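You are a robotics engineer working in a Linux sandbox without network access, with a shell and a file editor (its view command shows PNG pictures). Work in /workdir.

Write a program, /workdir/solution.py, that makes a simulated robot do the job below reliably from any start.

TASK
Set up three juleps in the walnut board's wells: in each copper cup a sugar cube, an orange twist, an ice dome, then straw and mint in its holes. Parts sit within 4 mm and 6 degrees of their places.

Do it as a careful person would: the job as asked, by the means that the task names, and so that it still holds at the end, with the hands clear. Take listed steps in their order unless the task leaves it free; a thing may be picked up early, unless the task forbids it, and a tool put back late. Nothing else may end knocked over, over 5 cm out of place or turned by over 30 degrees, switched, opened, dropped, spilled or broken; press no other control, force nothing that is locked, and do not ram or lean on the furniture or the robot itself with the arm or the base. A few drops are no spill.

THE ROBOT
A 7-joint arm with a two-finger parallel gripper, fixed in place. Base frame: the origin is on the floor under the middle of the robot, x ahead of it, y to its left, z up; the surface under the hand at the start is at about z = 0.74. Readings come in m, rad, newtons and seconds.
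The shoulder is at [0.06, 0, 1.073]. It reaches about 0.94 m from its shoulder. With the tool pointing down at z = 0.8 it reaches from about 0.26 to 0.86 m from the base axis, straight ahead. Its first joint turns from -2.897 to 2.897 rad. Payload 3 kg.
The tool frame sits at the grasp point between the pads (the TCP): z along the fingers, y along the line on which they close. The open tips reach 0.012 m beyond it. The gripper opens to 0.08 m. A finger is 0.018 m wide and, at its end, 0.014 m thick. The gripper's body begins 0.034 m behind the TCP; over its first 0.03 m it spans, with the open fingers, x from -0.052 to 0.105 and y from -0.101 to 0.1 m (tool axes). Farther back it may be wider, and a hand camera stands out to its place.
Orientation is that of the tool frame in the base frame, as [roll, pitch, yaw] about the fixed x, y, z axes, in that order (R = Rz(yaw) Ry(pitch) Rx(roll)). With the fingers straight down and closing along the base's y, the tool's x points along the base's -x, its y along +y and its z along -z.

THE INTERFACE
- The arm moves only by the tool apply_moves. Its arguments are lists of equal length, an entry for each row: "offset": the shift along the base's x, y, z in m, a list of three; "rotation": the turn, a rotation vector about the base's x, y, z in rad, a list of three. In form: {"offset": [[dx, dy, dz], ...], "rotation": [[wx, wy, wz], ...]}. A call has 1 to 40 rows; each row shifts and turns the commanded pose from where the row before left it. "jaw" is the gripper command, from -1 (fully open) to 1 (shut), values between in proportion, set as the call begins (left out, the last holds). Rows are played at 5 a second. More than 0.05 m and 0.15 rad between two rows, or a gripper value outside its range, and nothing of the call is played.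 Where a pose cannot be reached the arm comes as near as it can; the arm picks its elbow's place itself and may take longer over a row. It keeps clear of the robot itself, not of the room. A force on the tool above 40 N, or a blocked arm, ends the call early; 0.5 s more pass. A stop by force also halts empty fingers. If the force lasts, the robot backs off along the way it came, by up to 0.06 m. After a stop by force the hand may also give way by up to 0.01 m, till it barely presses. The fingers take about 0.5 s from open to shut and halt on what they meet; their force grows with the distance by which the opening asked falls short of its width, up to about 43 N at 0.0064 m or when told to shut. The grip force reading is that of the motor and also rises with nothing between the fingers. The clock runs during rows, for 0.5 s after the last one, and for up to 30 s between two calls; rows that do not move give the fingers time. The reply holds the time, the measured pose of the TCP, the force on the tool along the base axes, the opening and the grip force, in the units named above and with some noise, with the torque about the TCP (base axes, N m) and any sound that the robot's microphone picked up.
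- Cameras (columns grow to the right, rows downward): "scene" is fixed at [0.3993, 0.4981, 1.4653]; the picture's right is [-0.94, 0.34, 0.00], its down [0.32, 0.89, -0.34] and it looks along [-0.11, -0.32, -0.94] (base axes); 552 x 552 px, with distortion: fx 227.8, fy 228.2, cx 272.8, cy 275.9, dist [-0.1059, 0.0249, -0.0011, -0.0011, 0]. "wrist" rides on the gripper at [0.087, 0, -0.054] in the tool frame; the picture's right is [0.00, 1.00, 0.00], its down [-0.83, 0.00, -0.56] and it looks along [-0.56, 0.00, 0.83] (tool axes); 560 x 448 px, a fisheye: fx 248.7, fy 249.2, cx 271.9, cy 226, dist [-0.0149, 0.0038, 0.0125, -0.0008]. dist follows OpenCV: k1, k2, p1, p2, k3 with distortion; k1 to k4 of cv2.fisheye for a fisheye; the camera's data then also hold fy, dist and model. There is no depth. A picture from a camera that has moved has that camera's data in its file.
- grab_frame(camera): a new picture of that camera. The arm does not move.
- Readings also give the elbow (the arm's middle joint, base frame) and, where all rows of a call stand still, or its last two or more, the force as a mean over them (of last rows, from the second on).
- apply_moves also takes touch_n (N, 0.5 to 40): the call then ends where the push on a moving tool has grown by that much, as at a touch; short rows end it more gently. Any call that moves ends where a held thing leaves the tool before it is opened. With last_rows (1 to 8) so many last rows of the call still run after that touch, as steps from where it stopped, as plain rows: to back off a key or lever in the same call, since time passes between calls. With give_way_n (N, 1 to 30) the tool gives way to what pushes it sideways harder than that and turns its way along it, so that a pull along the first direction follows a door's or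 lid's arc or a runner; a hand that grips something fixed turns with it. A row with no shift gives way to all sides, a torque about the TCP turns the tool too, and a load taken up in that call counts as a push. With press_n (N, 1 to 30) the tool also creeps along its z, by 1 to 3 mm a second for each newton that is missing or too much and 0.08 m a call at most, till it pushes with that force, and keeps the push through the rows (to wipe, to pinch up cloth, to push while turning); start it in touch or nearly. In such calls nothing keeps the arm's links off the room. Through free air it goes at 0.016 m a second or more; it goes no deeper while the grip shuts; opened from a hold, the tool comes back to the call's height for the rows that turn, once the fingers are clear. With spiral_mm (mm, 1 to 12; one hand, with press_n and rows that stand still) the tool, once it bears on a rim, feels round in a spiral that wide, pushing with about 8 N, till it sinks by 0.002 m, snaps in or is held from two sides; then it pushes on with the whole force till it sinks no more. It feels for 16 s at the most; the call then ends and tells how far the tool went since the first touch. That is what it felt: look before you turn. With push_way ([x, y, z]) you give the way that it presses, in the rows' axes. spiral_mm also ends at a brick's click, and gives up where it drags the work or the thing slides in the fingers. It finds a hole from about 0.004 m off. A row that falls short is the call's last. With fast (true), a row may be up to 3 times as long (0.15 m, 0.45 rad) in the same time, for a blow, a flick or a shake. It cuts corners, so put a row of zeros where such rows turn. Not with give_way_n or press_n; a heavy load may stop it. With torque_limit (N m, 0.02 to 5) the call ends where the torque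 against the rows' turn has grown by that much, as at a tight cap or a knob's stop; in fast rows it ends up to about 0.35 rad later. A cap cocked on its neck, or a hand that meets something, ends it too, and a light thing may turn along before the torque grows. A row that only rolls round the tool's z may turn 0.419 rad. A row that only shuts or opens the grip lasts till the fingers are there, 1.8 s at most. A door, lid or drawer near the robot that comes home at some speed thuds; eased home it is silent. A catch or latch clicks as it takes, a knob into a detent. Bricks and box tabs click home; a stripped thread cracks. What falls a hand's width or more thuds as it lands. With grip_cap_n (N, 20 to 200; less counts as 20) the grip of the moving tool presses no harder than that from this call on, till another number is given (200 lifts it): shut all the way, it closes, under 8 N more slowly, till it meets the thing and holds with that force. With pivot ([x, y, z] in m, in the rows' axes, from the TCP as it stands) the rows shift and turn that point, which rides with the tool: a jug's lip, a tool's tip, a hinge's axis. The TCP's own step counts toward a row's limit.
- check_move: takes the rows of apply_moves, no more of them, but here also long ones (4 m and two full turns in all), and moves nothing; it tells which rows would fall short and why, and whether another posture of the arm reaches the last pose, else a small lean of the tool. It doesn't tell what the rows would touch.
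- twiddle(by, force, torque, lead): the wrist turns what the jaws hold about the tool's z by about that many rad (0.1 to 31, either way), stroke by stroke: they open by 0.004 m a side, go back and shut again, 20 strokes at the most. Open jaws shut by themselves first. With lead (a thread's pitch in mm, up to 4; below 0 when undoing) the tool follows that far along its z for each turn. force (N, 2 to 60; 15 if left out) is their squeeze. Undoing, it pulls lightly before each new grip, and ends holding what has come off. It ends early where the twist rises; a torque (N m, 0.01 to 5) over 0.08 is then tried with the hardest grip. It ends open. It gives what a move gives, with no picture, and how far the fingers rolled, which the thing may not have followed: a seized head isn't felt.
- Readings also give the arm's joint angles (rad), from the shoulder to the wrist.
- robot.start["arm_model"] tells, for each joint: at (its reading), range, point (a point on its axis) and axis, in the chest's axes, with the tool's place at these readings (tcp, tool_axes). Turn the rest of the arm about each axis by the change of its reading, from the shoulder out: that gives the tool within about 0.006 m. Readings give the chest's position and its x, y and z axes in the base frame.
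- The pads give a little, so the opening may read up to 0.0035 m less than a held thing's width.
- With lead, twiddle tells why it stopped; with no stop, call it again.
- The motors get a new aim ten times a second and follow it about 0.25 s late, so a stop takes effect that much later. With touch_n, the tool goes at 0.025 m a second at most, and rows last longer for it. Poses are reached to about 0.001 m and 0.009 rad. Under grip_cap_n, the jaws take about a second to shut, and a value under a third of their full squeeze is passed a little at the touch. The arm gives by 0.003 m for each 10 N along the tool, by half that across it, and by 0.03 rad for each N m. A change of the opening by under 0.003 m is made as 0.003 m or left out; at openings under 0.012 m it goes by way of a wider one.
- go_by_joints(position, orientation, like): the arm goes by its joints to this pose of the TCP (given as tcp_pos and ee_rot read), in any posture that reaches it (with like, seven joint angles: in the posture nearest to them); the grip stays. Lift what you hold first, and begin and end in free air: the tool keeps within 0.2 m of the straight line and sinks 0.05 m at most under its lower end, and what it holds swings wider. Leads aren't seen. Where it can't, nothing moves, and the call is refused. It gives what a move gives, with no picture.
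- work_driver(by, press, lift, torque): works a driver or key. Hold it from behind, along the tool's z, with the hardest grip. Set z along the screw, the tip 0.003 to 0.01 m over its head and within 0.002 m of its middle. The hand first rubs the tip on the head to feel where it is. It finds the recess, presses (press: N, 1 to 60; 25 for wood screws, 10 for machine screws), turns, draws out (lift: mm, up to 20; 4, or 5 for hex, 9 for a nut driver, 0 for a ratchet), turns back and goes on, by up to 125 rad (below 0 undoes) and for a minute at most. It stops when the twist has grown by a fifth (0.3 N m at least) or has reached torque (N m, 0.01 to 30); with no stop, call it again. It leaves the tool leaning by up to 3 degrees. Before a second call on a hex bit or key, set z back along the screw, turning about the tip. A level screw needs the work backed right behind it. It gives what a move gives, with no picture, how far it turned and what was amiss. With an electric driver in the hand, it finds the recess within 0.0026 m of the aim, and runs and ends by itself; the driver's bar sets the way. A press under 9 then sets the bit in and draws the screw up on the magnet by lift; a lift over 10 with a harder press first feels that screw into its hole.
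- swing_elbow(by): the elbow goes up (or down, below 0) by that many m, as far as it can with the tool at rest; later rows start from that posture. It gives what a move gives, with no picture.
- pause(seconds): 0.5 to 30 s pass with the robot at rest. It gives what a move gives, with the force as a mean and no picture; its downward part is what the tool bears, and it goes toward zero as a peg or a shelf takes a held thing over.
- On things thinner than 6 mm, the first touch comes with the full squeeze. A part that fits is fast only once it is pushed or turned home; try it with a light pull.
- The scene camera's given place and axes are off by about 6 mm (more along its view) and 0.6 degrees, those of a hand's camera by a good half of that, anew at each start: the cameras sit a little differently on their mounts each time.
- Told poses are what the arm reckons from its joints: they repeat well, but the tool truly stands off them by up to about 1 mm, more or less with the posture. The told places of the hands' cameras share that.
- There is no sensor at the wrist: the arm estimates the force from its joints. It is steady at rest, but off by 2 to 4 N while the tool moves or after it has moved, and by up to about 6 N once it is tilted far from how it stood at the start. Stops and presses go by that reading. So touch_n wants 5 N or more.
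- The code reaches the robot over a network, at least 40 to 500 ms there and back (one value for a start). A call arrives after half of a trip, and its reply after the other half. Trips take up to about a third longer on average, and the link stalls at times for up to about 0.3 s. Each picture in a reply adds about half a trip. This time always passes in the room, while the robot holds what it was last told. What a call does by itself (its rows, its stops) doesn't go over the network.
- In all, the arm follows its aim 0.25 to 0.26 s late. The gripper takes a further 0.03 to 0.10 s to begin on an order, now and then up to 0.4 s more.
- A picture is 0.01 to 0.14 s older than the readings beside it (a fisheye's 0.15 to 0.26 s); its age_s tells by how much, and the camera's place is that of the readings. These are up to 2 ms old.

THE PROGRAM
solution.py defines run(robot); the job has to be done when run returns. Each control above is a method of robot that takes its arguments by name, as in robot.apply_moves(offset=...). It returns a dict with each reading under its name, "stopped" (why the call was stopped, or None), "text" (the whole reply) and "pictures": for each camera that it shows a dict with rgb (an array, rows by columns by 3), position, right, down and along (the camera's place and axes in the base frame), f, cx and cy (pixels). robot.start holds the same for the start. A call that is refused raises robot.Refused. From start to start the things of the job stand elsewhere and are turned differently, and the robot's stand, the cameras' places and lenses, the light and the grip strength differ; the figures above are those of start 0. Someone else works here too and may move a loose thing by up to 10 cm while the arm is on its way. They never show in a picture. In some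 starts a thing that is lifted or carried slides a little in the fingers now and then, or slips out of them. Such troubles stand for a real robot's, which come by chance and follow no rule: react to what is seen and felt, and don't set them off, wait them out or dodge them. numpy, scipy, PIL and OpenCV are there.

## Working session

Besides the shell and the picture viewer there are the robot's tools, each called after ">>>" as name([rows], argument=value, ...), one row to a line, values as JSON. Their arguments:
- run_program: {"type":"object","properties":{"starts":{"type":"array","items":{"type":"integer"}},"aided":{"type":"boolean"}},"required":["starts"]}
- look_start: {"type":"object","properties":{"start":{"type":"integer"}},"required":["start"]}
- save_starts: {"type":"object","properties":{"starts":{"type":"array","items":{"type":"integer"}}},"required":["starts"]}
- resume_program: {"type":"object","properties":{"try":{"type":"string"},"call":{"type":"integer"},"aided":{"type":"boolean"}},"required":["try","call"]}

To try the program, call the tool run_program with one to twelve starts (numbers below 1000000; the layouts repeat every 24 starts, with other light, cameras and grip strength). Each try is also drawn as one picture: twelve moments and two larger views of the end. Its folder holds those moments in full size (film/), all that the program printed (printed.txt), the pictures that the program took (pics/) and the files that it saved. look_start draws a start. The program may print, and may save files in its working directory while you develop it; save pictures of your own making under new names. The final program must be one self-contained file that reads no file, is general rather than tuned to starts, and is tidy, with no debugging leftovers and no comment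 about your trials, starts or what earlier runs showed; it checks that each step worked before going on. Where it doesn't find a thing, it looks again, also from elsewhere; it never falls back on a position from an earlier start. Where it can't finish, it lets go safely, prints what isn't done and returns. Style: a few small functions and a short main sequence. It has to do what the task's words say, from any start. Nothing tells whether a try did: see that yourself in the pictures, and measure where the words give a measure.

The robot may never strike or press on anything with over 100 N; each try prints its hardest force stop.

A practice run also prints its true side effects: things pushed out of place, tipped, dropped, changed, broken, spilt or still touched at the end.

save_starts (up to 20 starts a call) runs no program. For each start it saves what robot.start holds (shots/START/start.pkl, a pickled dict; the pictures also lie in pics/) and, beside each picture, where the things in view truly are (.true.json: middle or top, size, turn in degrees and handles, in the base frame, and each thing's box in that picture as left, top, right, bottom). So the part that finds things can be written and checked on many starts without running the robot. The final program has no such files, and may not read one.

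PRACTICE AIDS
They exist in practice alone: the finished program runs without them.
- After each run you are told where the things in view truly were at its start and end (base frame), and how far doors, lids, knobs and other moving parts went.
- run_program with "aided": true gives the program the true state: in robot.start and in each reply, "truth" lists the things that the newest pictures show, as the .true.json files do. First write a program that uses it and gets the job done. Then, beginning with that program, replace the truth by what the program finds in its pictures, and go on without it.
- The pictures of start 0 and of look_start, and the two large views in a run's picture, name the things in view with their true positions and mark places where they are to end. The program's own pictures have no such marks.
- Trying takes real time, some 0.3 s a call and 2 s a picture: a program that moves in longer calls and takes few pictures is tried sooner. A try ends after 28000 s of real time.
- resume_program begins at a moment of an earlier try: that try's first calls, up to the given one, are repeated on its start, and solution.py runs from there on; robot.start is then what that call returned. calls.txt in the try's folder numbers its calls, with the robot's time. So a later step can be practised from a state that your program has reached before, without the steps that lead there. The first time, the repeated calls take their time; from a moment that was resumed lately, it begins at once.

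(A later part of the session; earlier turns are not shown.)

View /workdir/v/g0.png

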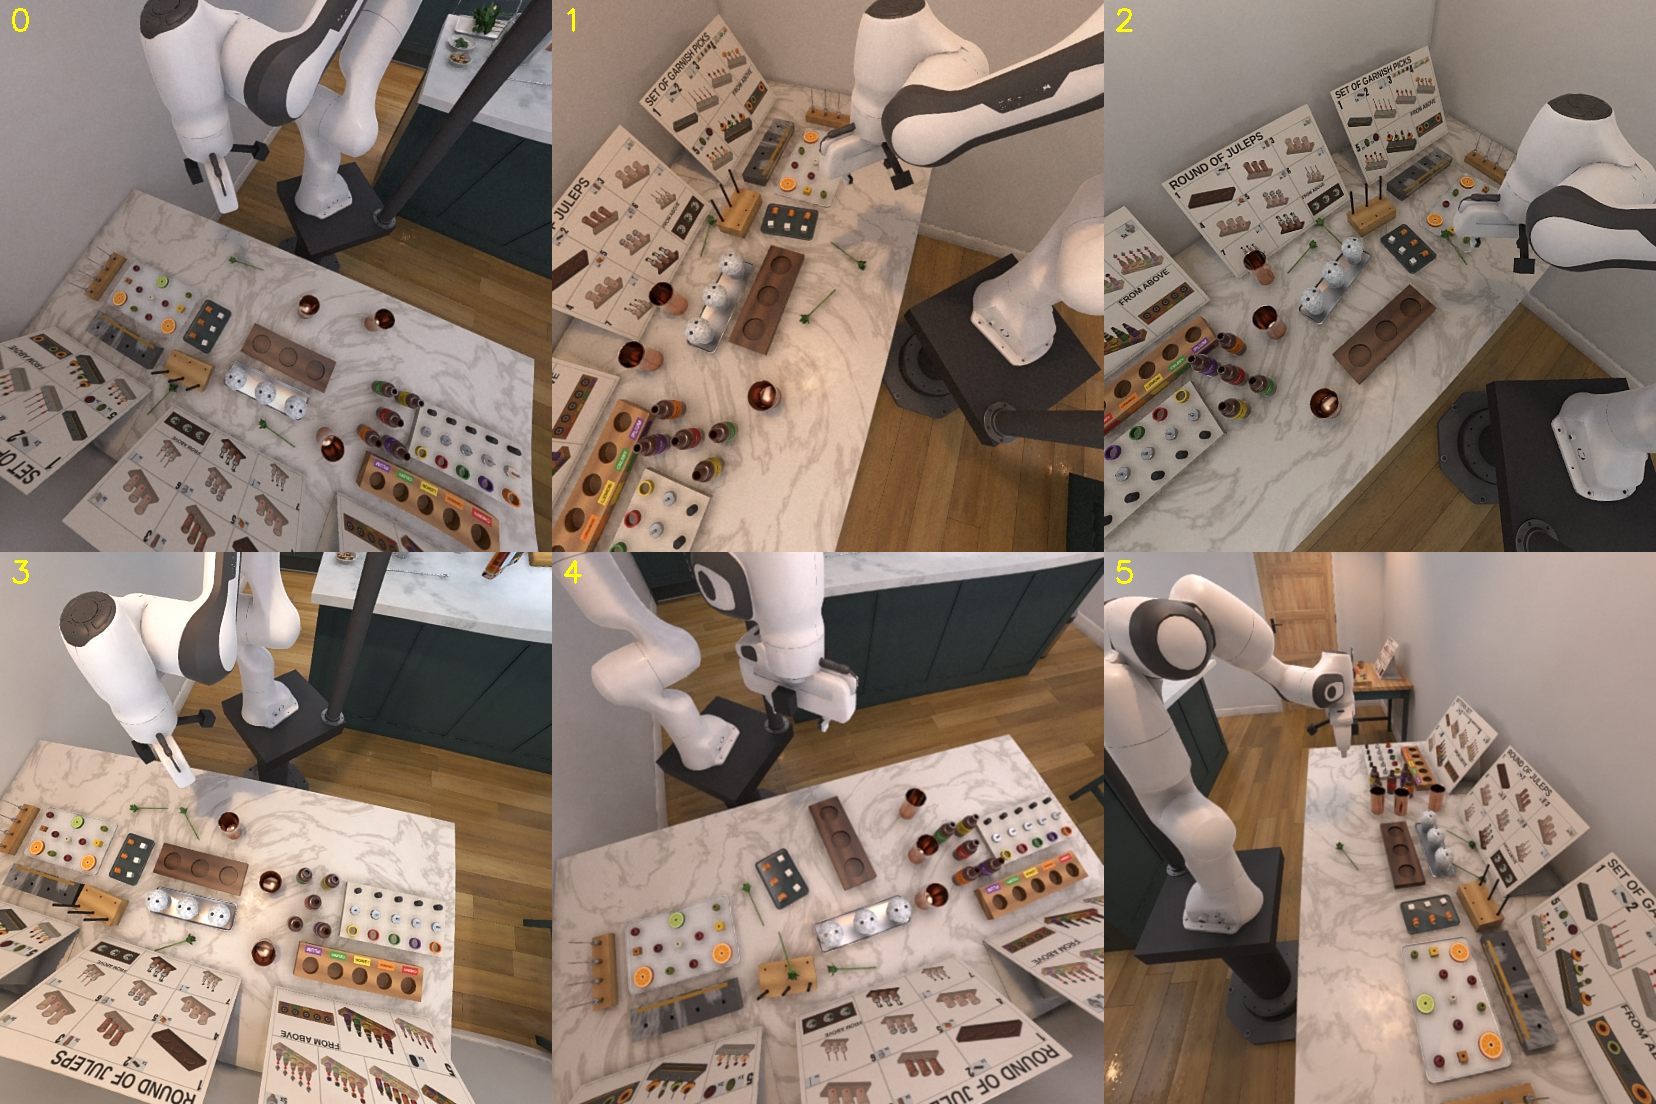

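View /workdir/v/g1.png

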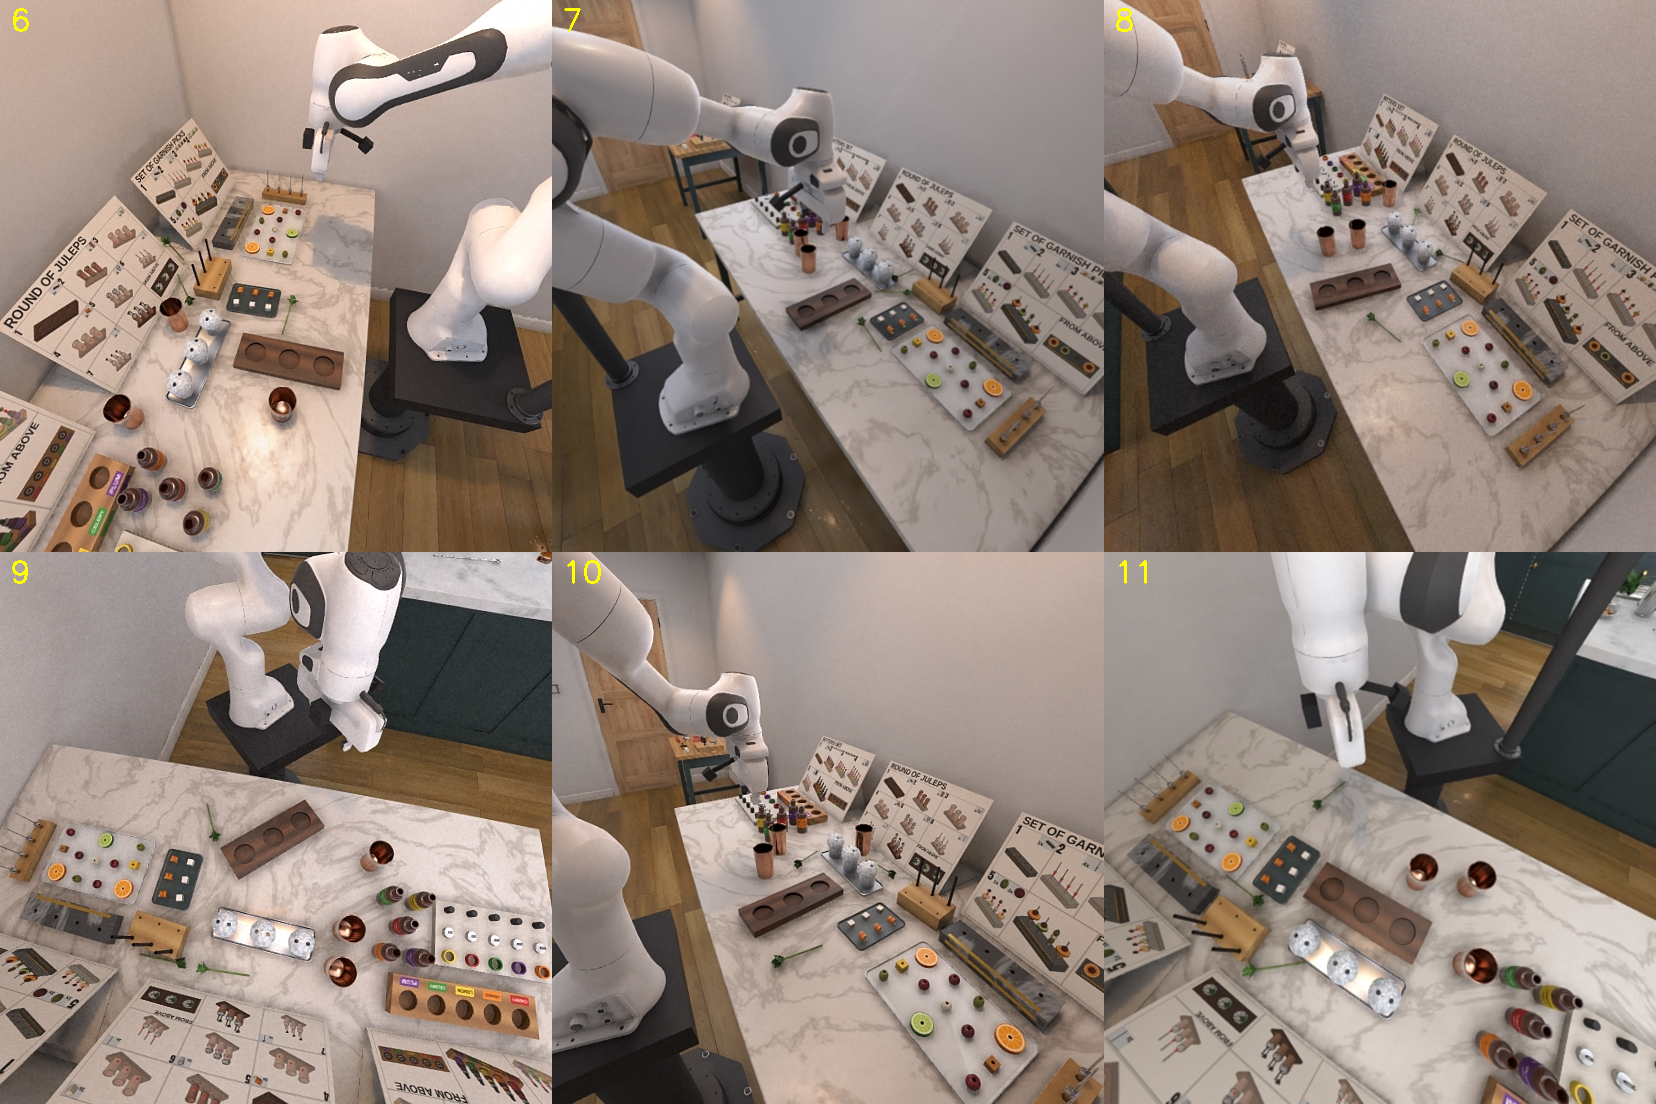

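View /workdir/v/g2.png

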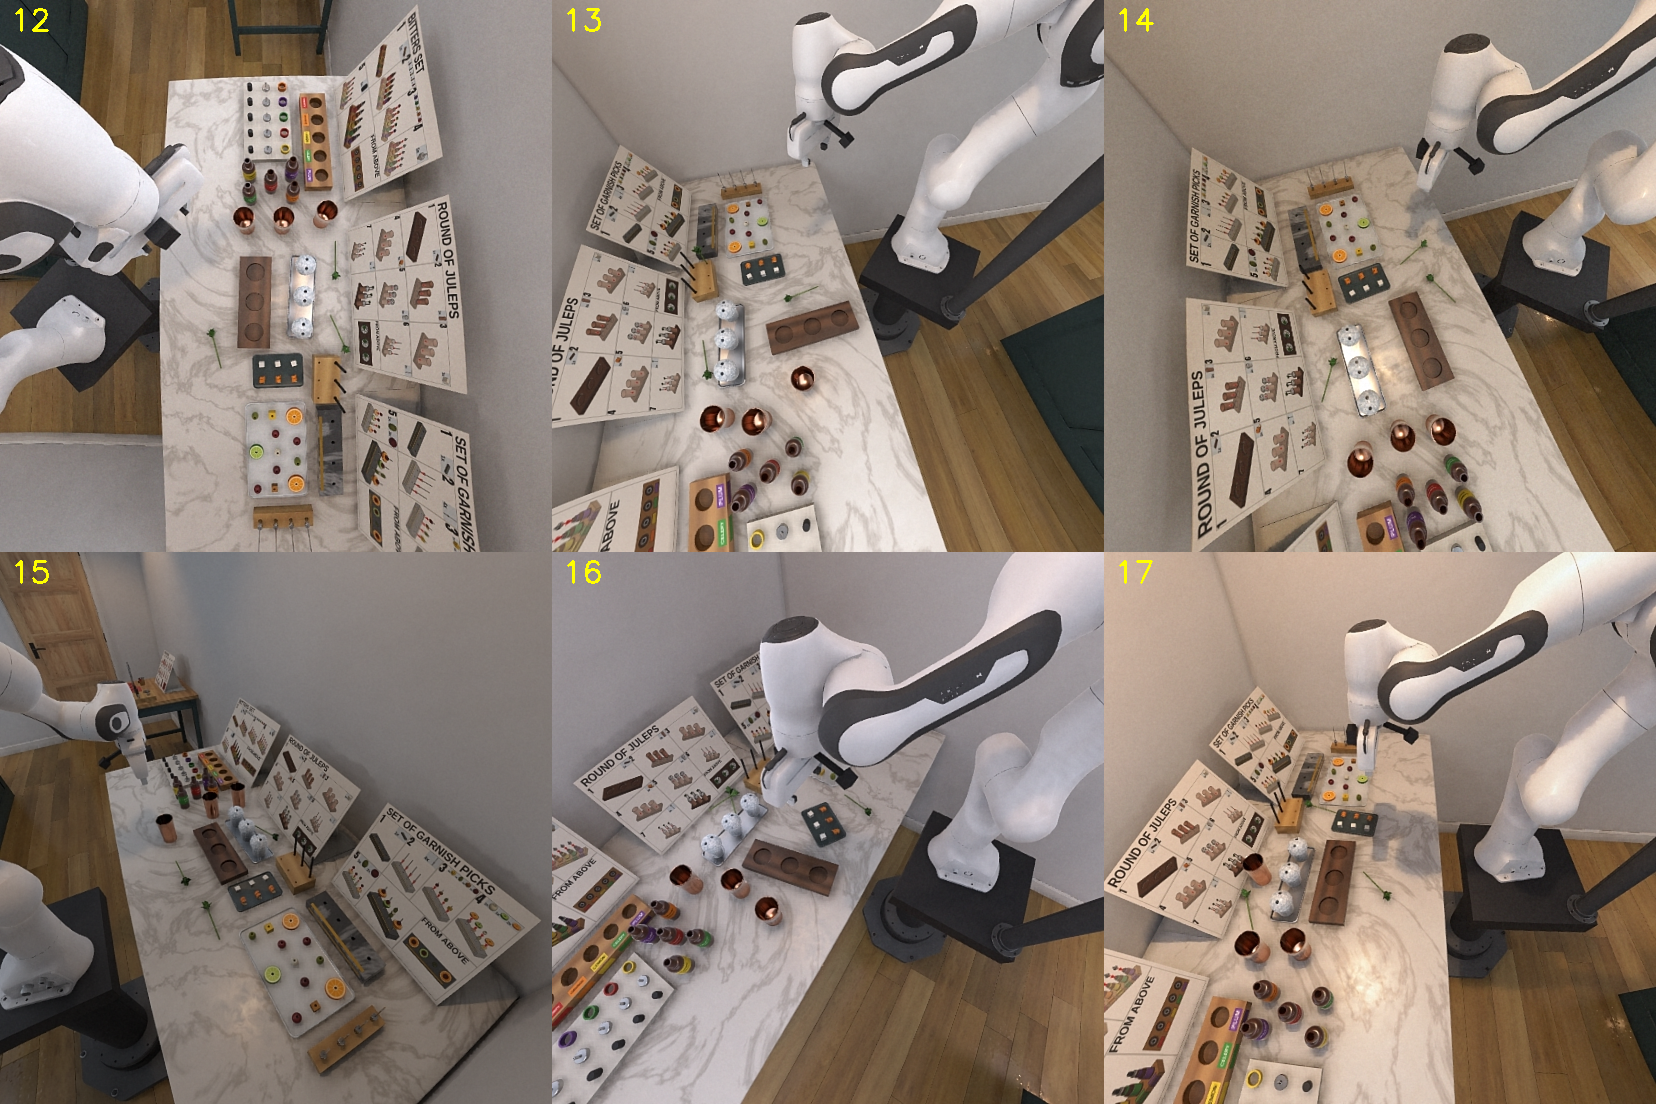

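View /workdir/v/g3.png

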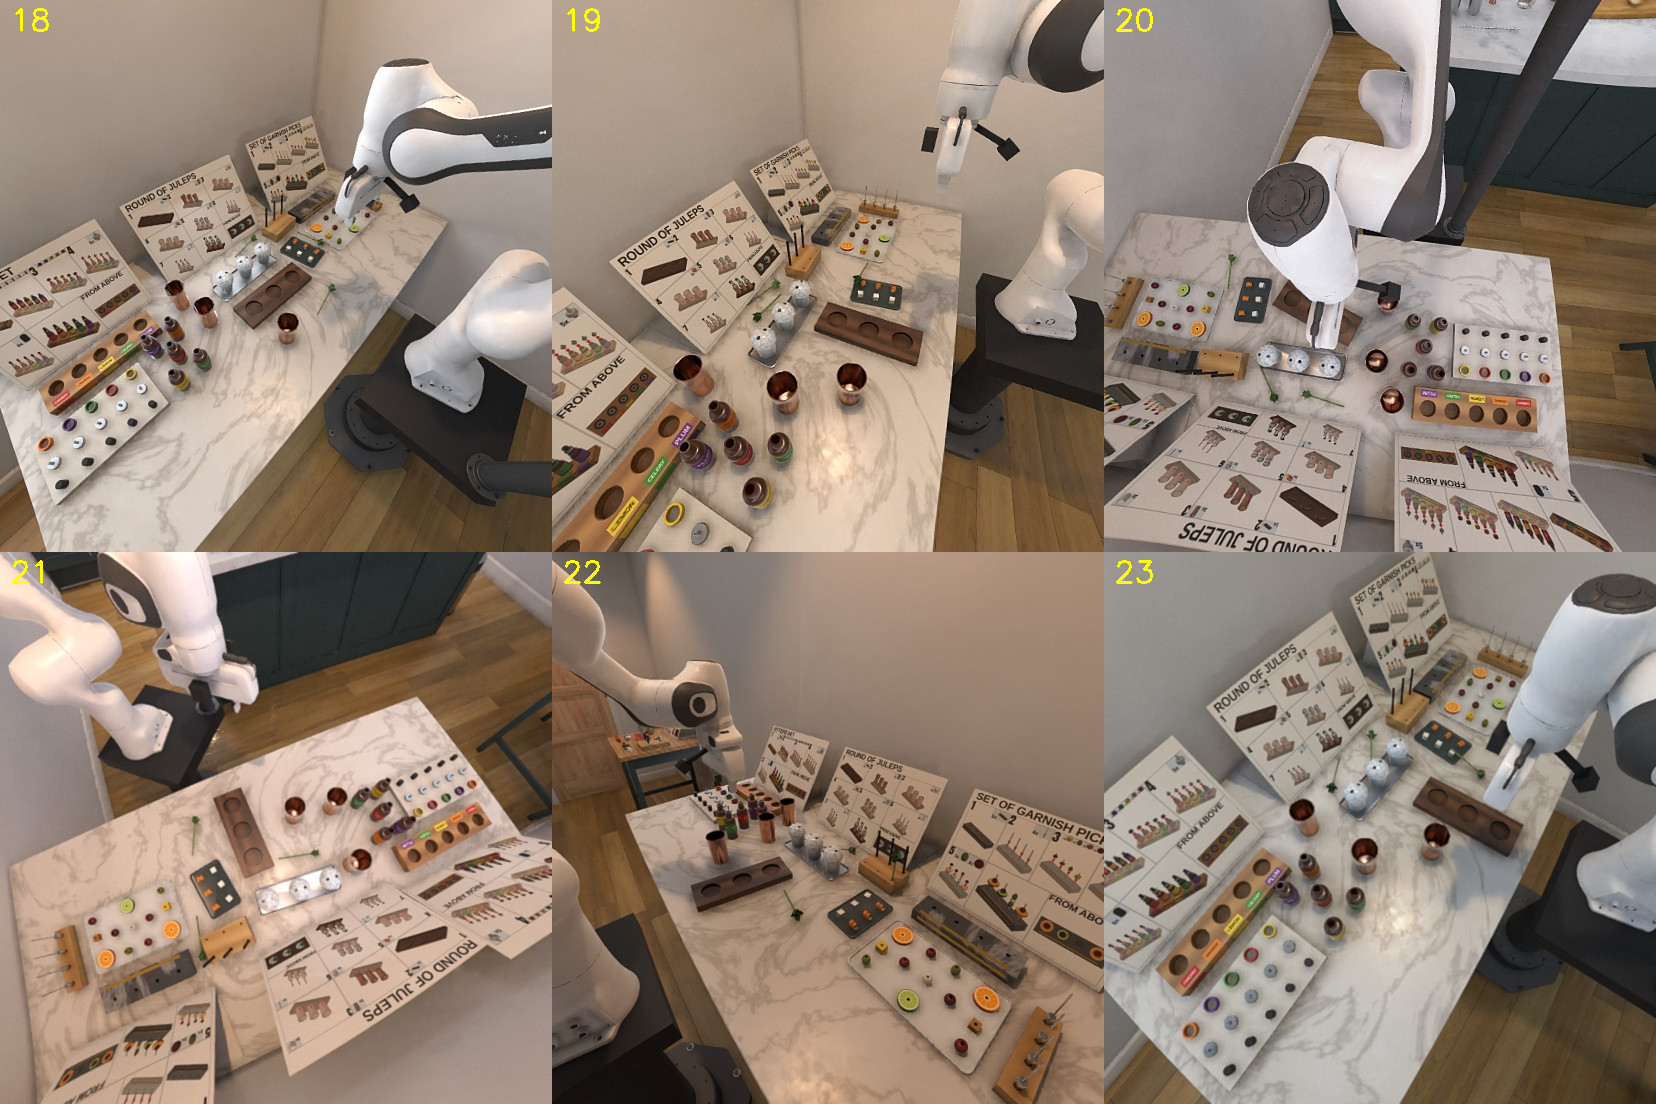

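>>> look_start(start=12)

```text
time_s: 0.0
tcp_pos: [0.1883, 0.4609, 1.089]
ee_rot: [-3.141, 0.0, -3.141]
contact_force: [0.0, 0.0, 0.0]
moment: [0.0, 0.0, 0.0]
grip_width: 0.0801
finger_force: 0.1
joint angles: [1.292, -0.22, 0.009, 2.269, 0.002, 1.093, 1.299]
elbow: [0.0629, 0.0109, 1.3991]
chest position: [0.0001, -0.0001, 1.073]
chest axes: [[1.0, 0.0, 0.0], [0.0, 1.0, 0.0], [0.0, 0.0, 1.0]]
pictures: runs/003_start12/pics/000_scene.png, runs/003_start12/pics/000_wrist.png
```

```bash
cd /workdir; cat > tools_show.py <<'EOF'
import json,sys,numpy as np
for s in range(24):
    T={}
    for c in ('scene','wrist'):
        d=json.load(open(f'shots/{s}/pics/000_{c}.true.json'))
        for t in d['things']:
            T[(t['name'],tuple(t['centre']))]=t
    o=[]
    for nm,ab in (('walnut','B'),('copper','C'),('crushed','D'),('black','S'),('mint','M')):
        for k in sorted(T):
            t=T[k]
            if t['name'].startswith(nm):
                c=t['centre']
                o.append(f"{ab}({c[0]:.2f},{c[1]:.2f}"+(f",z{c[2]:.3f},t{t['tilt']}" if ab=='M' else '')+(f",{t['yaw']:.0f}" if ab!='C' else '')+f",r{np.hypot(c[0]-.06,c[1]):.2f})")
    print(s,len(T),' '.join(o), set(t['name'] for t in T.values())-{'walnut serving board','copper julep cup','crushed ice dome','black paper straw','mint stalk','orange twist','white sugar cube'})
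EOF
python3 tools_show.py
```

```text
0 16 B(0.36,0.51,-45,r0.59) C(0.07,0.51,r0.51) C(0.26,0.39,r0.44) C(0.34,0.75,r0.80) D(0.39,0.63,-44,r0.71) D(0.45,0.57,-44,r0.69) S(0.63,0.49,-40,r0.75) S(0.66,0.46,-40,r0.76) M(0.39,0.18,z0.749,t83,53,r0.37) M(0.75,0.50,z0.749,t83,-64,r0.85) set()
1 16 B(0.35,0.52,-45,r0.59) C(0.13,0.61,r0.61) C(0.33,0.83,r0.87) C(0.43,0.73,r0.82) D(0.33,0.69,-46,r0.74) D(0.39,0.63,-46,r0.71) S(0.59,0.54,-45,r0.76) S(0.63,0.51,-45,r0.76) M(0.27,0.41,z0.749,t83,-160,r0.46) M(0.36,0.28,z0.749,t83,-71,r0.41) set()
2 16 B(0.28,0.48,135,r0.53) C(0.10,0.60,r0.60) C(0.28,0.76,r0.79) C(0.43,0.81,r0.89) D(0.34,0.66,-31,r0.72) D(0.42,0.61,-31,r0.71) S(0.63,0.58,-53,r0.81) S(0.66,0.54,-53,r0.80) M(0.53,0.28,z0.753,t79,124,r0.55) M(0.58,0.64,z0.749,t83,135,r0.83) set()
3 16 B(0.52,0.43,-46,r0.63) C(0.37,0.58,r0.66) C(0.38,0.38,r0.50) C(0.47,0.72,r0.83) D(0.53,0.58,-43,r0.75) D(0.59,0.52,-43,r0.74) S(0.81,0.43,-51,r0.87) S(0.84,0.39,-51,r0.88) M(0.49,0.28,z0.749,t83,0,r0.51) M(0.68,0.58,z0.749,t83,-104,r0.85) set()
4 16 B(0.14,0.57,-131,r0.57) C(-0.04,0.71,r0.72) C(0.08,0.78,r0.78) C(0.19,0.84,r0.85) D(0.25,0.78,-45,r0.80) D(0.32,0.72,-45,r0.76) S(0.50,0.66,-54,r0.80) S(0.53,0.62,-54,r0.78) M(0.40,0.44,z0.749,t83,150,r0.56) M(0.47,0.58,z0.780,t71,-175,r0.71) set()
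5 16 B(0.56,0.13,-89,r0.52) C(0.52,0.36,r0.59) C(0.61,0.34,r0.64) C(0.74,0.34,r0.77) D(0.68,0.14,-90,r0.63) D(0.68,0.22,-90,r0.66) S(0.76,-0.06,-85,r0.70) S(0.76,-0.11,-85,r0.71) M(0.39,0.13,z0.749,t83,-152,r0.35) M(0.75,0.01,z0.754,t88,42,r0.69) set()
6 16 B(0.44,0.19,-178,r0.42) C(0.42,0.31,r0.48) C(0.76,0.15,r0.72) C(0.76,0.42,r0.81) D(0.66,0.23,-93,r0.64) D(0.67,0.32,-93,r0.69) S(0.74,0.04,-88,r0.68) S(0.74,-0.01,-88,r0.68) M(0.47,0.05,z0.749,t83,-3,r0.41) M(0.86,-0.06,z0.800,t17,-89,r0.81) set()
7 16 B(0.46,0.10,-179,r0.41) C(0.49,0.30,r0.52) C(0.52,0.40,r0.61) C(0.71,0.41,r0.77) D(0.68,0.18,-90,r0.65) D(0.68,0.27,-90,r0.68) S(0.78,-0.06,-91,r0.73) S(0.79,-0.01,-91,r0.73) M(0.66,0.04,z0.749,t83,-113,r0.60) M(0.76,0.08,z0.752,t80,-75,r0.70) set()
8 16 B(0.43,0.02,169,r0.37) C(0.42,0.20,r0.41) C(0.52,0.18,r0.50) C(0.74,0.34,r0.76) D(0.67,0.18,-87,r0.64) D(0.67,0.09,-87,r0.62) S(0.77,-0.11,-80,r0.72) S(0.78,-0.16,-80,r0.73) M(0.43,-0.16,z0.749,t83,-161,r0.40) M(0.77,0.19,z0.749,t83,113,r0.73) set()
9 16 B(0.25,0.43,-2,r0.47) C(0.07,0.62,r0.63) C(0.24,0.72,r0.74) C(0.31,0.78,r0.81) D(0.34,0.68,-47,r0.74) D(0.40,0.62,-47,r0.71) S(0.60,0.54,-49,r0.76) S(0.63,0.50,-49,r0.76) M(0.36,0.29,z0.749,t83,164,r0.42) M(0.53,0.64,z0.749,t83,48,r0.79) set()
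10 16 B(0.46,0.08,7,r0.41) C(0.44,0.24,r0.45) C(0.53,0.34,r0.58) C(0.78,0.20,r0.75) D(0.68,0.14,-90,r0.63) D(0.68,0.22,-90,r0.66) S(0.77,-0.06,-82,r0.71) S(0.78,-0.11,-82,r0.73) M(0.40,-0.08,z0.749,t83,-89,r0.35) M(0.59,0.25,z0.749,t83,-61,r0.59) set()
11 16 B(0.39,0.55,-44,r0.64) C(0.15,0.55,r0.56) C(0.22,0.71,r0.72) C(0.26,0.51,r0.55) D(0.39,0.71,-45,r0.78) D(0.46,0.65,-45,r0.76) S(0.65,0.58,-44,r0.83) S(0.69,0.54,-44,r0.83) M(0.60,0.62,z0.754,t88,86,r0.82) M(0.66,0.44,z0.753,t87,-135,r0.74) set()
12 16 B(0.37,0.46,-48,r0.55) C(0.19,0.61,r0.62) C(0.27,0.69,r0.72) C(0.35,0.78,r0.83) D(0.40,0.64,-51,r0.72) D(0.46,0.57,-51,r0.69) S(0.66,0.49,-48,r0.77) S(0.69,0.46,-48,r0.78) M(0.38,0.28,z0.749,t83,-123,r0.42) M(0.46,0.72,z0.749,t83,40,r0.82) set()
13 16 B(0.20,0.47,-131,r0.49) C(0.13,0.61,r0.62) C(0.17,0.75,r0.76) C(0.26,0.80,r0.83) D(0.32,0.71,-49,r0.75) D(0.38,0.64,-49,r0.72) S(0.57,0.58,-39,r0.78) S(0.61,0.55,-39,r0.78) M(0.29,0.39,z0.749,t83,150,r0.45) M(0.41,0.72,z0.749,t83,-125,r0.80) set()
14 16 B(0.34,0.50,-44,r0.57) C(0.21,0.69,r0.70) C(0.29,0.74,r0.77) C(0.35,0.83,r0.88) D(0.39,0.71,-45,r0.78) D(0.46,0.65,-45,r0.76) S(0.65,0.56,-46,r0.81) S(0.69,0.53,-46,r0.82) M(0.34,0.32,z0.749,t83,71,r0.43) M(0.47,0.24,z0.749,t83,-22,r0.47) set()
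15 16 B(0.56,0.17,-89,r0.53) C(0.43,0.32,r0.49) C(0.61,0.38,r0.67) C(0.73,0.38,r0.77) D(0.68,0.28,-88,r0.67) D(0.68,0.19,-88,r0.65) S(0.76,-0.04,-94,r0.71) S(0.77,0.01,-94,r0.71) M(0.42,0.14,z0.749,t83,3,r0.39) M(0.45,-0.07,z0.749,t83,178,r0.40) set()
16 16 B(0.46,0.30,13,r0.50) C(0.42,0.44,r0.56) C(0.54,0.43,r0.64) C(0.66,0.49,r0.78) D(0.68,0.28,-90,r0.68) D(0.68,0.37,-90,r0.72) S(0.77,0.11,-88,r0.71) S(0.77,0.06,-88,r0.71) M(0.40,-0.01,z0.749,t83,-106,r0.34) M(0.79,0.22,z0.763,t98,-3,r0.76) set()
17 16 B(0.56,0.12,-90,r0.51) C(0.61,0.33,r0.64) C(0.72,0.35,r0.74) C(0.78,0.13,r0.73) D(0.68,0.14,-90,r0.63) D(0.68,0.22,-90,r0.66) S(0.78,-0.06,-85,r0.72) S(0.78,-0.11,-85,r0.73) M(0.44,0.13,z0.749,t83,-136,r0.40) M(0.79,0.23,z0.749,t83,28,r0.76) set()
18 16 B(0.55,0.13,-93,r0.51) C(0.42,0.21,r0.42) C(0.63,0.34,r0.66) C(0.74,0.36,r0.77) D(0.68,0.14,-90,r0.63) D(0.68,0.22,-90,r0.66) S(0.77,-0.06,-84,r0.71) S(0.78,-0.11,-84,r0.72) M(0.41,0.03,z0.749,t83,12,r0.35) M(0.63,-0.16,z0.749,t83,-83,r0.59) set()
19 16 B(0.46,0.26,0,r0.48) C(0.45,0.43,r0.58) C(0.57,0.50,r0.71) C(0.77,0.55,r0.89) D(0.68,0.32,-92,r0.69) D(0.68,0.41,-92,r0.74) S(0.76,0.13,-88,r0.71) S(0.76,0.08,-88,r0.71) M(0.75,0.28,z0.749,t83,175,r0.75) M(0.80,0.25,z0.749,t83,154,r0.78) set()
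20 16 B(0.26,0.53,161,r0.57) C(0.00,0.74,r0.74) C(0.04,0.49,r0.49) C(0.05,0.65,r0.65) D(0.18,0.68,0,r0.69) D(0.27,0.68,0,r0.71) S(0.45,0.75,4,r0.84) S(0.50,0.75,4,r0.87) M(0.19,0.77,z0.749,t83,81,r0.78) M(0.58,0.44,z0.749,t83,10,r0.68) set()
21 16 B(0.24,0.48,-136,r0.52) C(0.07,0.71,r0.71) C(0.14,0.61,r0.62) C(0.23,0.82,r0.84) D(0.30,0.77,-52,r0.80) D(0.35,0.70,-52,r0.75) S(0.52,0.61,-45,r0.77) S(0.56,0.58,-45,r0.76) M(0.26,0.67,z0.749,t83,-152,r0.69) M(0.57,0.48,z0.749,t83,124,r0.70) set()
22 16 B(0.44,0.13,-10,r0.40) C(0.44,0.28,r0.47) C(0.62,0.28,r0.63) C(0.74,0.34,r0.76) D(0.68,0.19,-89,r0.65) D(0.68,0.10,-89,r0.63) S(0.79,-0.11,-91,r0.74) S(0.79,-0.06,-91,r0.74) M(0.50,-0.02,z0.749,t83,-16,r0.44) M(0.76,0.08,z0.749,t83,29,r0.71) set()
23 16 B(0.43,0.04,-178,r0.37) C(0.46,0.18,r0.44) C(0.57,0.30,r0.59) C(0.74,0.30,r0.75) D(0.68,0.09,-93,r0.62) D(0.68,0.18,-93,r0.65) S(0.77,-0.17,-89,r0.72) S(0.77,-0.12,-89,r0.71) M(0.50,-0.10,z0.758,t93,-103,r0.45) M(0.79,0.13,z0.749,t83,-153,r0.74) set()
```

View /workdir/runs/003_start12/pics/000_scene.png

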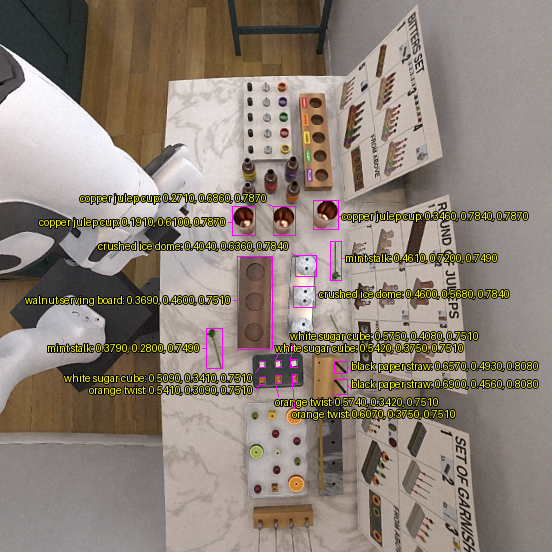

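```bash
cd /workdir; python3 - <<'EOF'
import pickle,cv2,numpy as np
ims=[]
for s,(x,y) in ((6,(120,200)),(4,(150,340)),(16,(120,180)),(22,(240,250)),(19,(150,210)),(20,(90,300))):
    d=pickle.load(open(f'shots/{s}/start.pkl','rb'))
    im=d['pictures']['scene']['rgb'][:,:,::-1].copy()
    im=cv2.resize(im[y:y+135,x:x+135],None,fx=4,fy=4,interpolation=cv2.INTER_CUBIC)
    cv2.putText(im,str(s),(10,30),0,1,(0,255,255),2)
    ims.append(im)
cv2.imwrite(f'v/a.png',np.vstack([np.hstack(ims[:3]),np.hstack(ims[3:])]))
EOF
```

```text
(no output)
```

View /workdir/v/a.png

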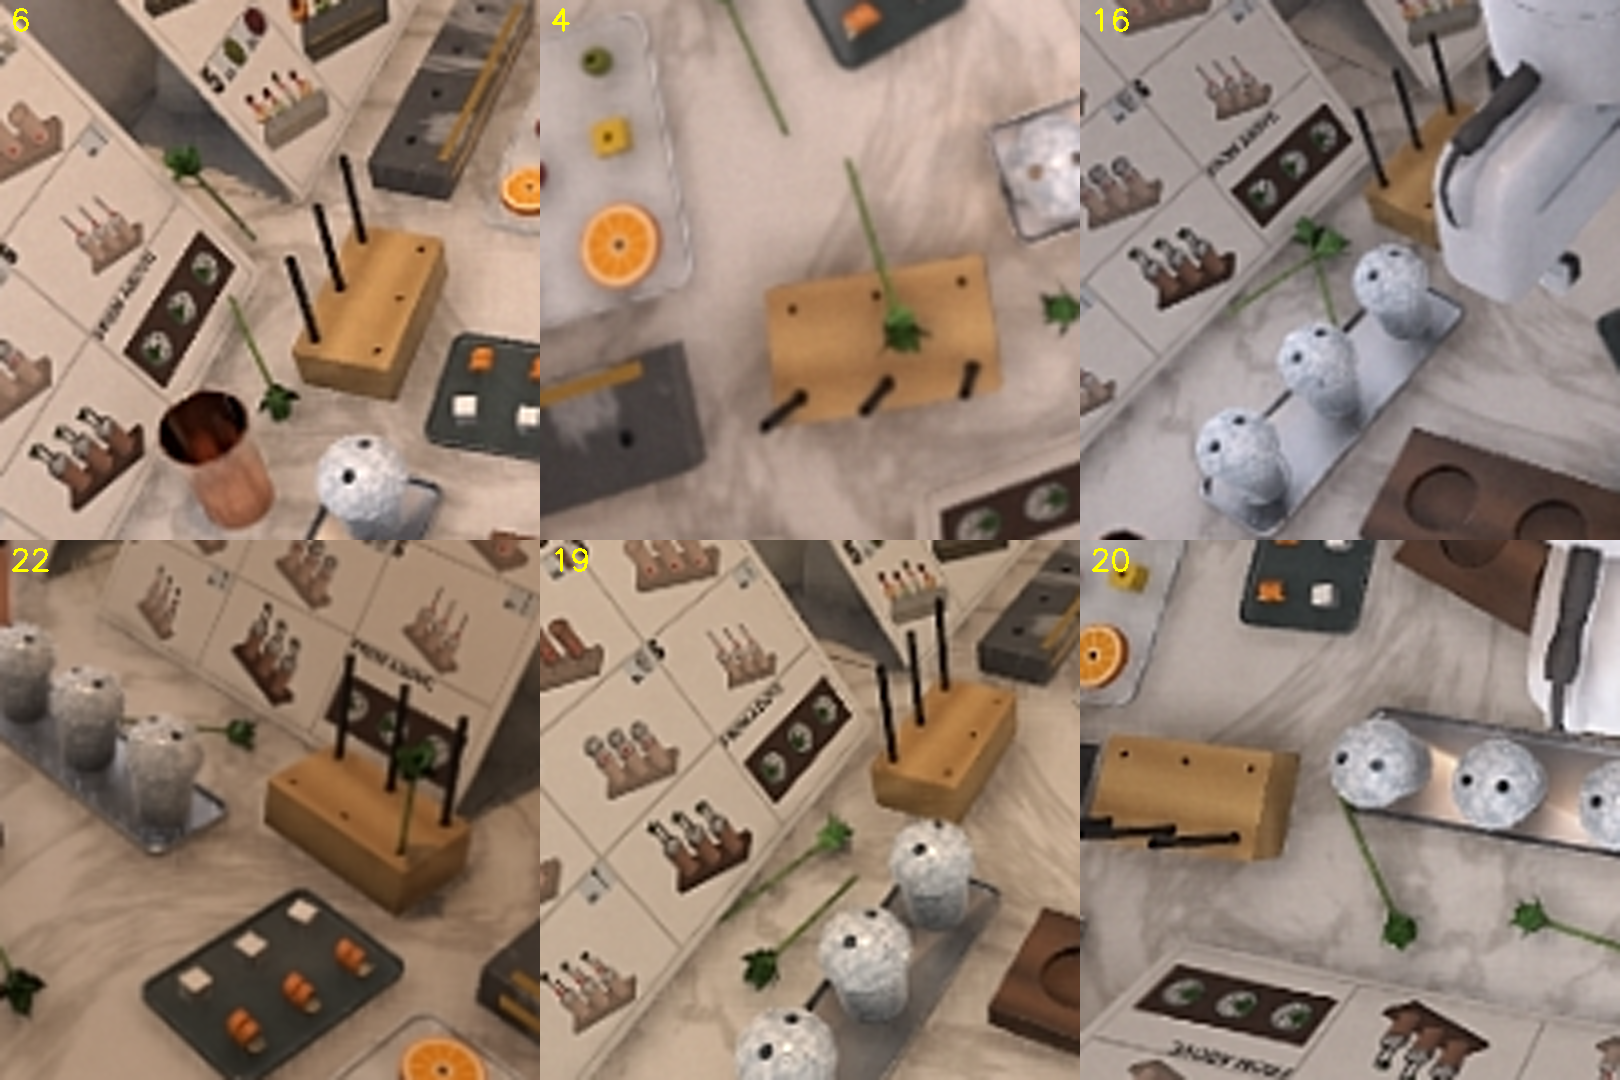

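```bash
cd /workdir; cat > base.py <<'EOF'
import numpy as np, cv2, pickle, time
from scipy.spatial.transform import Rotation as Rot
def rotm(v): return Rot.from_rotvec(v).as_matrix()
def pose(r): return np.array(r['tcp_pos'],float), Rot.from_euler('xyz',r['ee_rot']).as_matrix()
def down(yaw,tilt=0.0):
    """yaw 0: as at the start (camera on the robot's side). tilt>0: fingers lean toward the way the camera looks."""
    return rotm([0,0,yaw])@rotm([0,-tilt,0])@np.diag([-1.,1,-1])
class Arm:
    def __init__(s,robot): s.r=robot; s.last=robot.start; s.n=0; s.log=[]
    def go(s,p,R=None,step=0.045,**k):
        p0,R0=pose(s.last); R=R0 if R is None else R
        d=np.array(p)-p0; w=Rot.from_matrix(R@R0.T).as_rotvec()
        n=int(max(1,np.ceil(np.linalg.norm(d)/step),np.ceil(np.linalg.norm(w)/0.14)))
        s.last=s.r.apply_moves(offset=[(d/n).tolist()]*n,rotation=[(w/n).tolist()]*n,**k)
        p1,R1=pose(s.last)
        print('go',np.round(p,4),'err',np.round((p1-p)*1000,1),np.round(np.degrees(Rot.from_matrix(R1@R.T).as_rotvec()),2),s.last['stopped'],'F',s.last['contact_force'],'w',s.last['grip_width'],'q',s.last['joint angles'],list(s.last.get('pictures',{})))
        return s.last
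    def cam_at(s,c,R):
        return s.go(np.array(c)-R@np.array([0.087,0,-0.054]),R)
    def snap(s,tag,cam='wrist'):
        r=s.r.grab_frame(camera=cam); s.last=r
        pickle.dump(r,open(f'snap_{s.n:03d}_{tag}.pkl','wb')); s.n+=1
        return r
EOF
cat base.py > solution.py; cat >> solution.py <<'EOF'
def run(robot):
    a=Arm(robot)
    print([ (t['name'],t['centre']) for t in robot.start['truth']] if isinstance(robot.start['truth'],list) else robot.start['truth'])
    r=a.go([0.45,0.12,1.1],down(0))
    print(r['text']); print(r.keys())
    r=a.snap('over'); print(r['text']); print(r.keys())
    a.cam_at([0.66,0.12,1.08],down(0,0.4)); a.snap('card')
    a.cam_at([0.72,0.25,1.05],down(0,0.3)); a.snap('card')
    a.cam_at([0.72,0.05,1.05],down(0,0.3)); a.snap('card')
    a.cam_at([0.62,0.18,0.96],down(0,0.0)); a.snap('dome')
    a.cam_at([0.60,0.14,0.94],down(0,0.0)); a.snap('dome')
    a.cam_at([0.50,0.12,0.96],down(0,0.0)); a.snap('board')
    a.cam_at([0.55,0.33,0.98],down(0,0.0)); a.snap('cup')
    a.cam_at([0.55,-0.1,0.98],down(0,0.0))
    a.cam_at([0.54,-0.1,0.87],down(0,0.0)); a.snap('tray')
    a.cam_at([0.45,-0.1,0.97],down(0,0.0))
    a.cam_at([0.38,0.13,0.97],down(0,0.0))
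    a.cam_at([0.36,0.13,0.85],down(0,0.0)); a.snap('mint')
    a.cam_at([0.36,0.13,1.05],down(0,0.0))
EOF
```

```text
(no output)
```

>>> run_program(starts=[17], aided=true)

```text
start 17: the program crashed; ended at 2 s after 2 calls; force stops 0; side effects: none; picture: runs/004_start17/film.png
truly, at the start (base frame, m): walnut serving board middle [0.56, 0.12, 0.751], turned -90.0 degrees; copper julep cup middle [0.612, 0.33, 0.787], turned -146.0 degrees; white sugar cube middle [0.484, -0.078, 0.751], turned -96.0 degrees; orange twist middle [0.479, -0.124, 0.751], turned -102.0 degrees; crushed ice dome middle [0.68, 0.223, 0.784], turned -90.0 degrees; black paper straw middle [0.776, -0.057, 0.808], turned -85.0 degrees; mint stalk middle [0.436, 0.128, 0.749], turned -136.0 degrees; copper julep cup middle [0.779, 0.131, 0.787], turned -84.0 degrees; white sugar cube middle [0.53, -0.084, 0.751], turned -89.0 degrees; orange twist middle [0.525, -0.129, 0.751], turned -96.0 degrees; crushed ice dome middle [0.68, 0.135, 0.784], turned -90.0 degrees; black paper straw middle [0.78, -0.107, 0.808], turned -85.0 degrees; mint stalk middle [0.788, 0.234, 0.749], turned 28.0 degrees; copper julep cup middle [0.717, 0.347, 0.787], turned 100.0 degrees; white sugar cube middle [0.577, -0.089, 0.751], turned -82.0 degrees; orange twist middle [0.572, -0.135, 0.751], turned -90.0 degrees
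truly, at the end (base frame, m): walnut serving board middle [0.56, 0.12, 0.751], turned -90.0 degrees; copper julep cup middle [0.612, 0.33, 0.787], turned -146.0 degrees; white sugar cube middle [0.484, -0.078, 0.751], turned -96.0 degrees; orange twist middle [0.479, -0.124, 0.751], turned -102.0 degrees; crushed ice dome middle [0.68, 0.223, 0.784], turned -90.0 degrees; black paper straw middle [0.776, -0.057, 0.808], turned -85.0 degrees; mint stalk middle [0.436, 0.128, 0.749], turned -136.0 degrees; copper julep cup middle [0.779, 0.131, 0.787], turned -84.0 degrees; white sugar cube middle [0.53, -0.084, 0.751], turned -89.0 degrees; orange twist middle [0.525, -0.129, 0.751], turned -96.0 degrees; crushed ice dome middle [0.68, 0.135, 0.784], turned -90.0 degrees; black paper straw middle [0.78, -0.107, 0.808], turned -85.0 degrees; mint stalk middle [0.788, 0.234, 0.749], turned 28.0 degrees; copper julep cup middle [0.717, 0.347, 0.787], turned 100.0 degrees; white sugar cube middle [0.577, -0.089, 0.751], turned -82.0 degrees; orange twist middle [0.572, -0.135, 0.751], turned -90.0 degrees
[('walnut serving board', [0.56, 0.12, 0.751]), ('copper julep cup', [0.612, 0.33, 0.787]), ('white sugar cube', [0.484, -0.078, 0.751]), ('orange twist', [0.479, -0.124, 0.751]), ('crushed ice dome', [0.68, 0.223, 0.784]), ('black paper straw', [0.776, -0.057, 0.808]), ('mint stalk', [0.436, 0.128, 0.749]), ('copper julep cup', [0.779, 0.131, 0.787]), ('white sugar cube', [0.53, -0.084, 0.751]), ('orange twist', [0.525, -0.129, 0.751]), ('crushed ice dome', [0.68, 0.135, 0.784]), ('black paper straw', [0.78, -0.107, 0.808]), ('mint stalk', [0.788, 0.234, 0.749]), ('copper julep cup', [0.717, 0.347, 0.787]), ('white sugar cube', [0.577, -0.089, 0.751]), ('orange twist',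 [0.572, -0.135, 0.751])]
go [0.45 0.12 1.1 ] err [-0.7  0.  -0.1] [-0.09  0.   -0.02] None F [-1.8, -0.8, 0.8] w 0.0799 q [0.063, -0.463, 0.213, 2.454, 0.103, 1.143, 0.211] []
time_s: 1.6
tcp_pos: [0.4493, 0.12, 1.0999]
ee_rot: [-3.14, 0.0, -3.142]
contact_force: [-1.8, -0.8, 0.8]
moment: [-0.01, 0.08, -0.27]
grip_width: 0.0799
finger_force: 0.1
joint angles: [0.063, -0.463, 0.213, 2.454, 0.103, 1.143, 0.211]
elbow: [-0.0101, 0.013, 1.392]
joints allow a turn about the tool's z of: [2.618, -4.887]
chest position: [0.0001, -0.0001, 1.0729]
chest axes: [[1.0, 0.0001, 0.0], [-0.0001, 1.0, 0.0], [0.0, 0.0, 1.0]]
dict_keys(['stopped', 'text', 'time_s', 'tcp_pos', 'ee_rot', 'contact_force', 'moment', 'grip_width', 'finger_force', 'joint angles', 'elbow', "joints allow a turn about the tool's z of", 'chest position', 'chest axes', 'truth', 'pictures'])
taken
dict_keys(['stopped', 'text', 'taken', 'truth', 'pictures'])
Traceback (most recent call last):
  File "solution.py", line 30, in run
    a.cam_at([0.66,0.12,1.08],down(0,0.4)); a.snap('card')
    ~~~~~~~~^^^^^^^^^^^^^^^^^^^^^^^^^^^^^^
  File "solution.py", line 19, in cam_at
    return s.go(np.array(c)-R@np.array([0.087,0,-0.054]),R)
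           ~~~~^^^^^^^^^^^^^^^^^^^^^^^^^^^^^^^^^^^^^^^^^^^^
  File "solution.py", line 11, in go
    p0,R0=pose(s.last); R=R0 if R is None else R
          ~~~~^^^^^^^^
  File "solution.py", line 4, in pose
    def pose(r): return np.array(r['tcp_pos'],float), Rot.from_euler('xyz',r['ee_rot']).as_matrix()
                                 ~^^^^^^^^^^^
KeyError: 'tcp_pos'
```

```bash
cd /workdir; sed -i "s/r=s.r.grab_frame(camera=cam); s.last=r/r=s.r.grab_frame(camera=cam); r['state']={k:v for k,v in s.last.items() if k!='pictures'}/" base.py solution.py; sed -i "/print(\[ (t/d" solution.py
```

```text
(no output)
```

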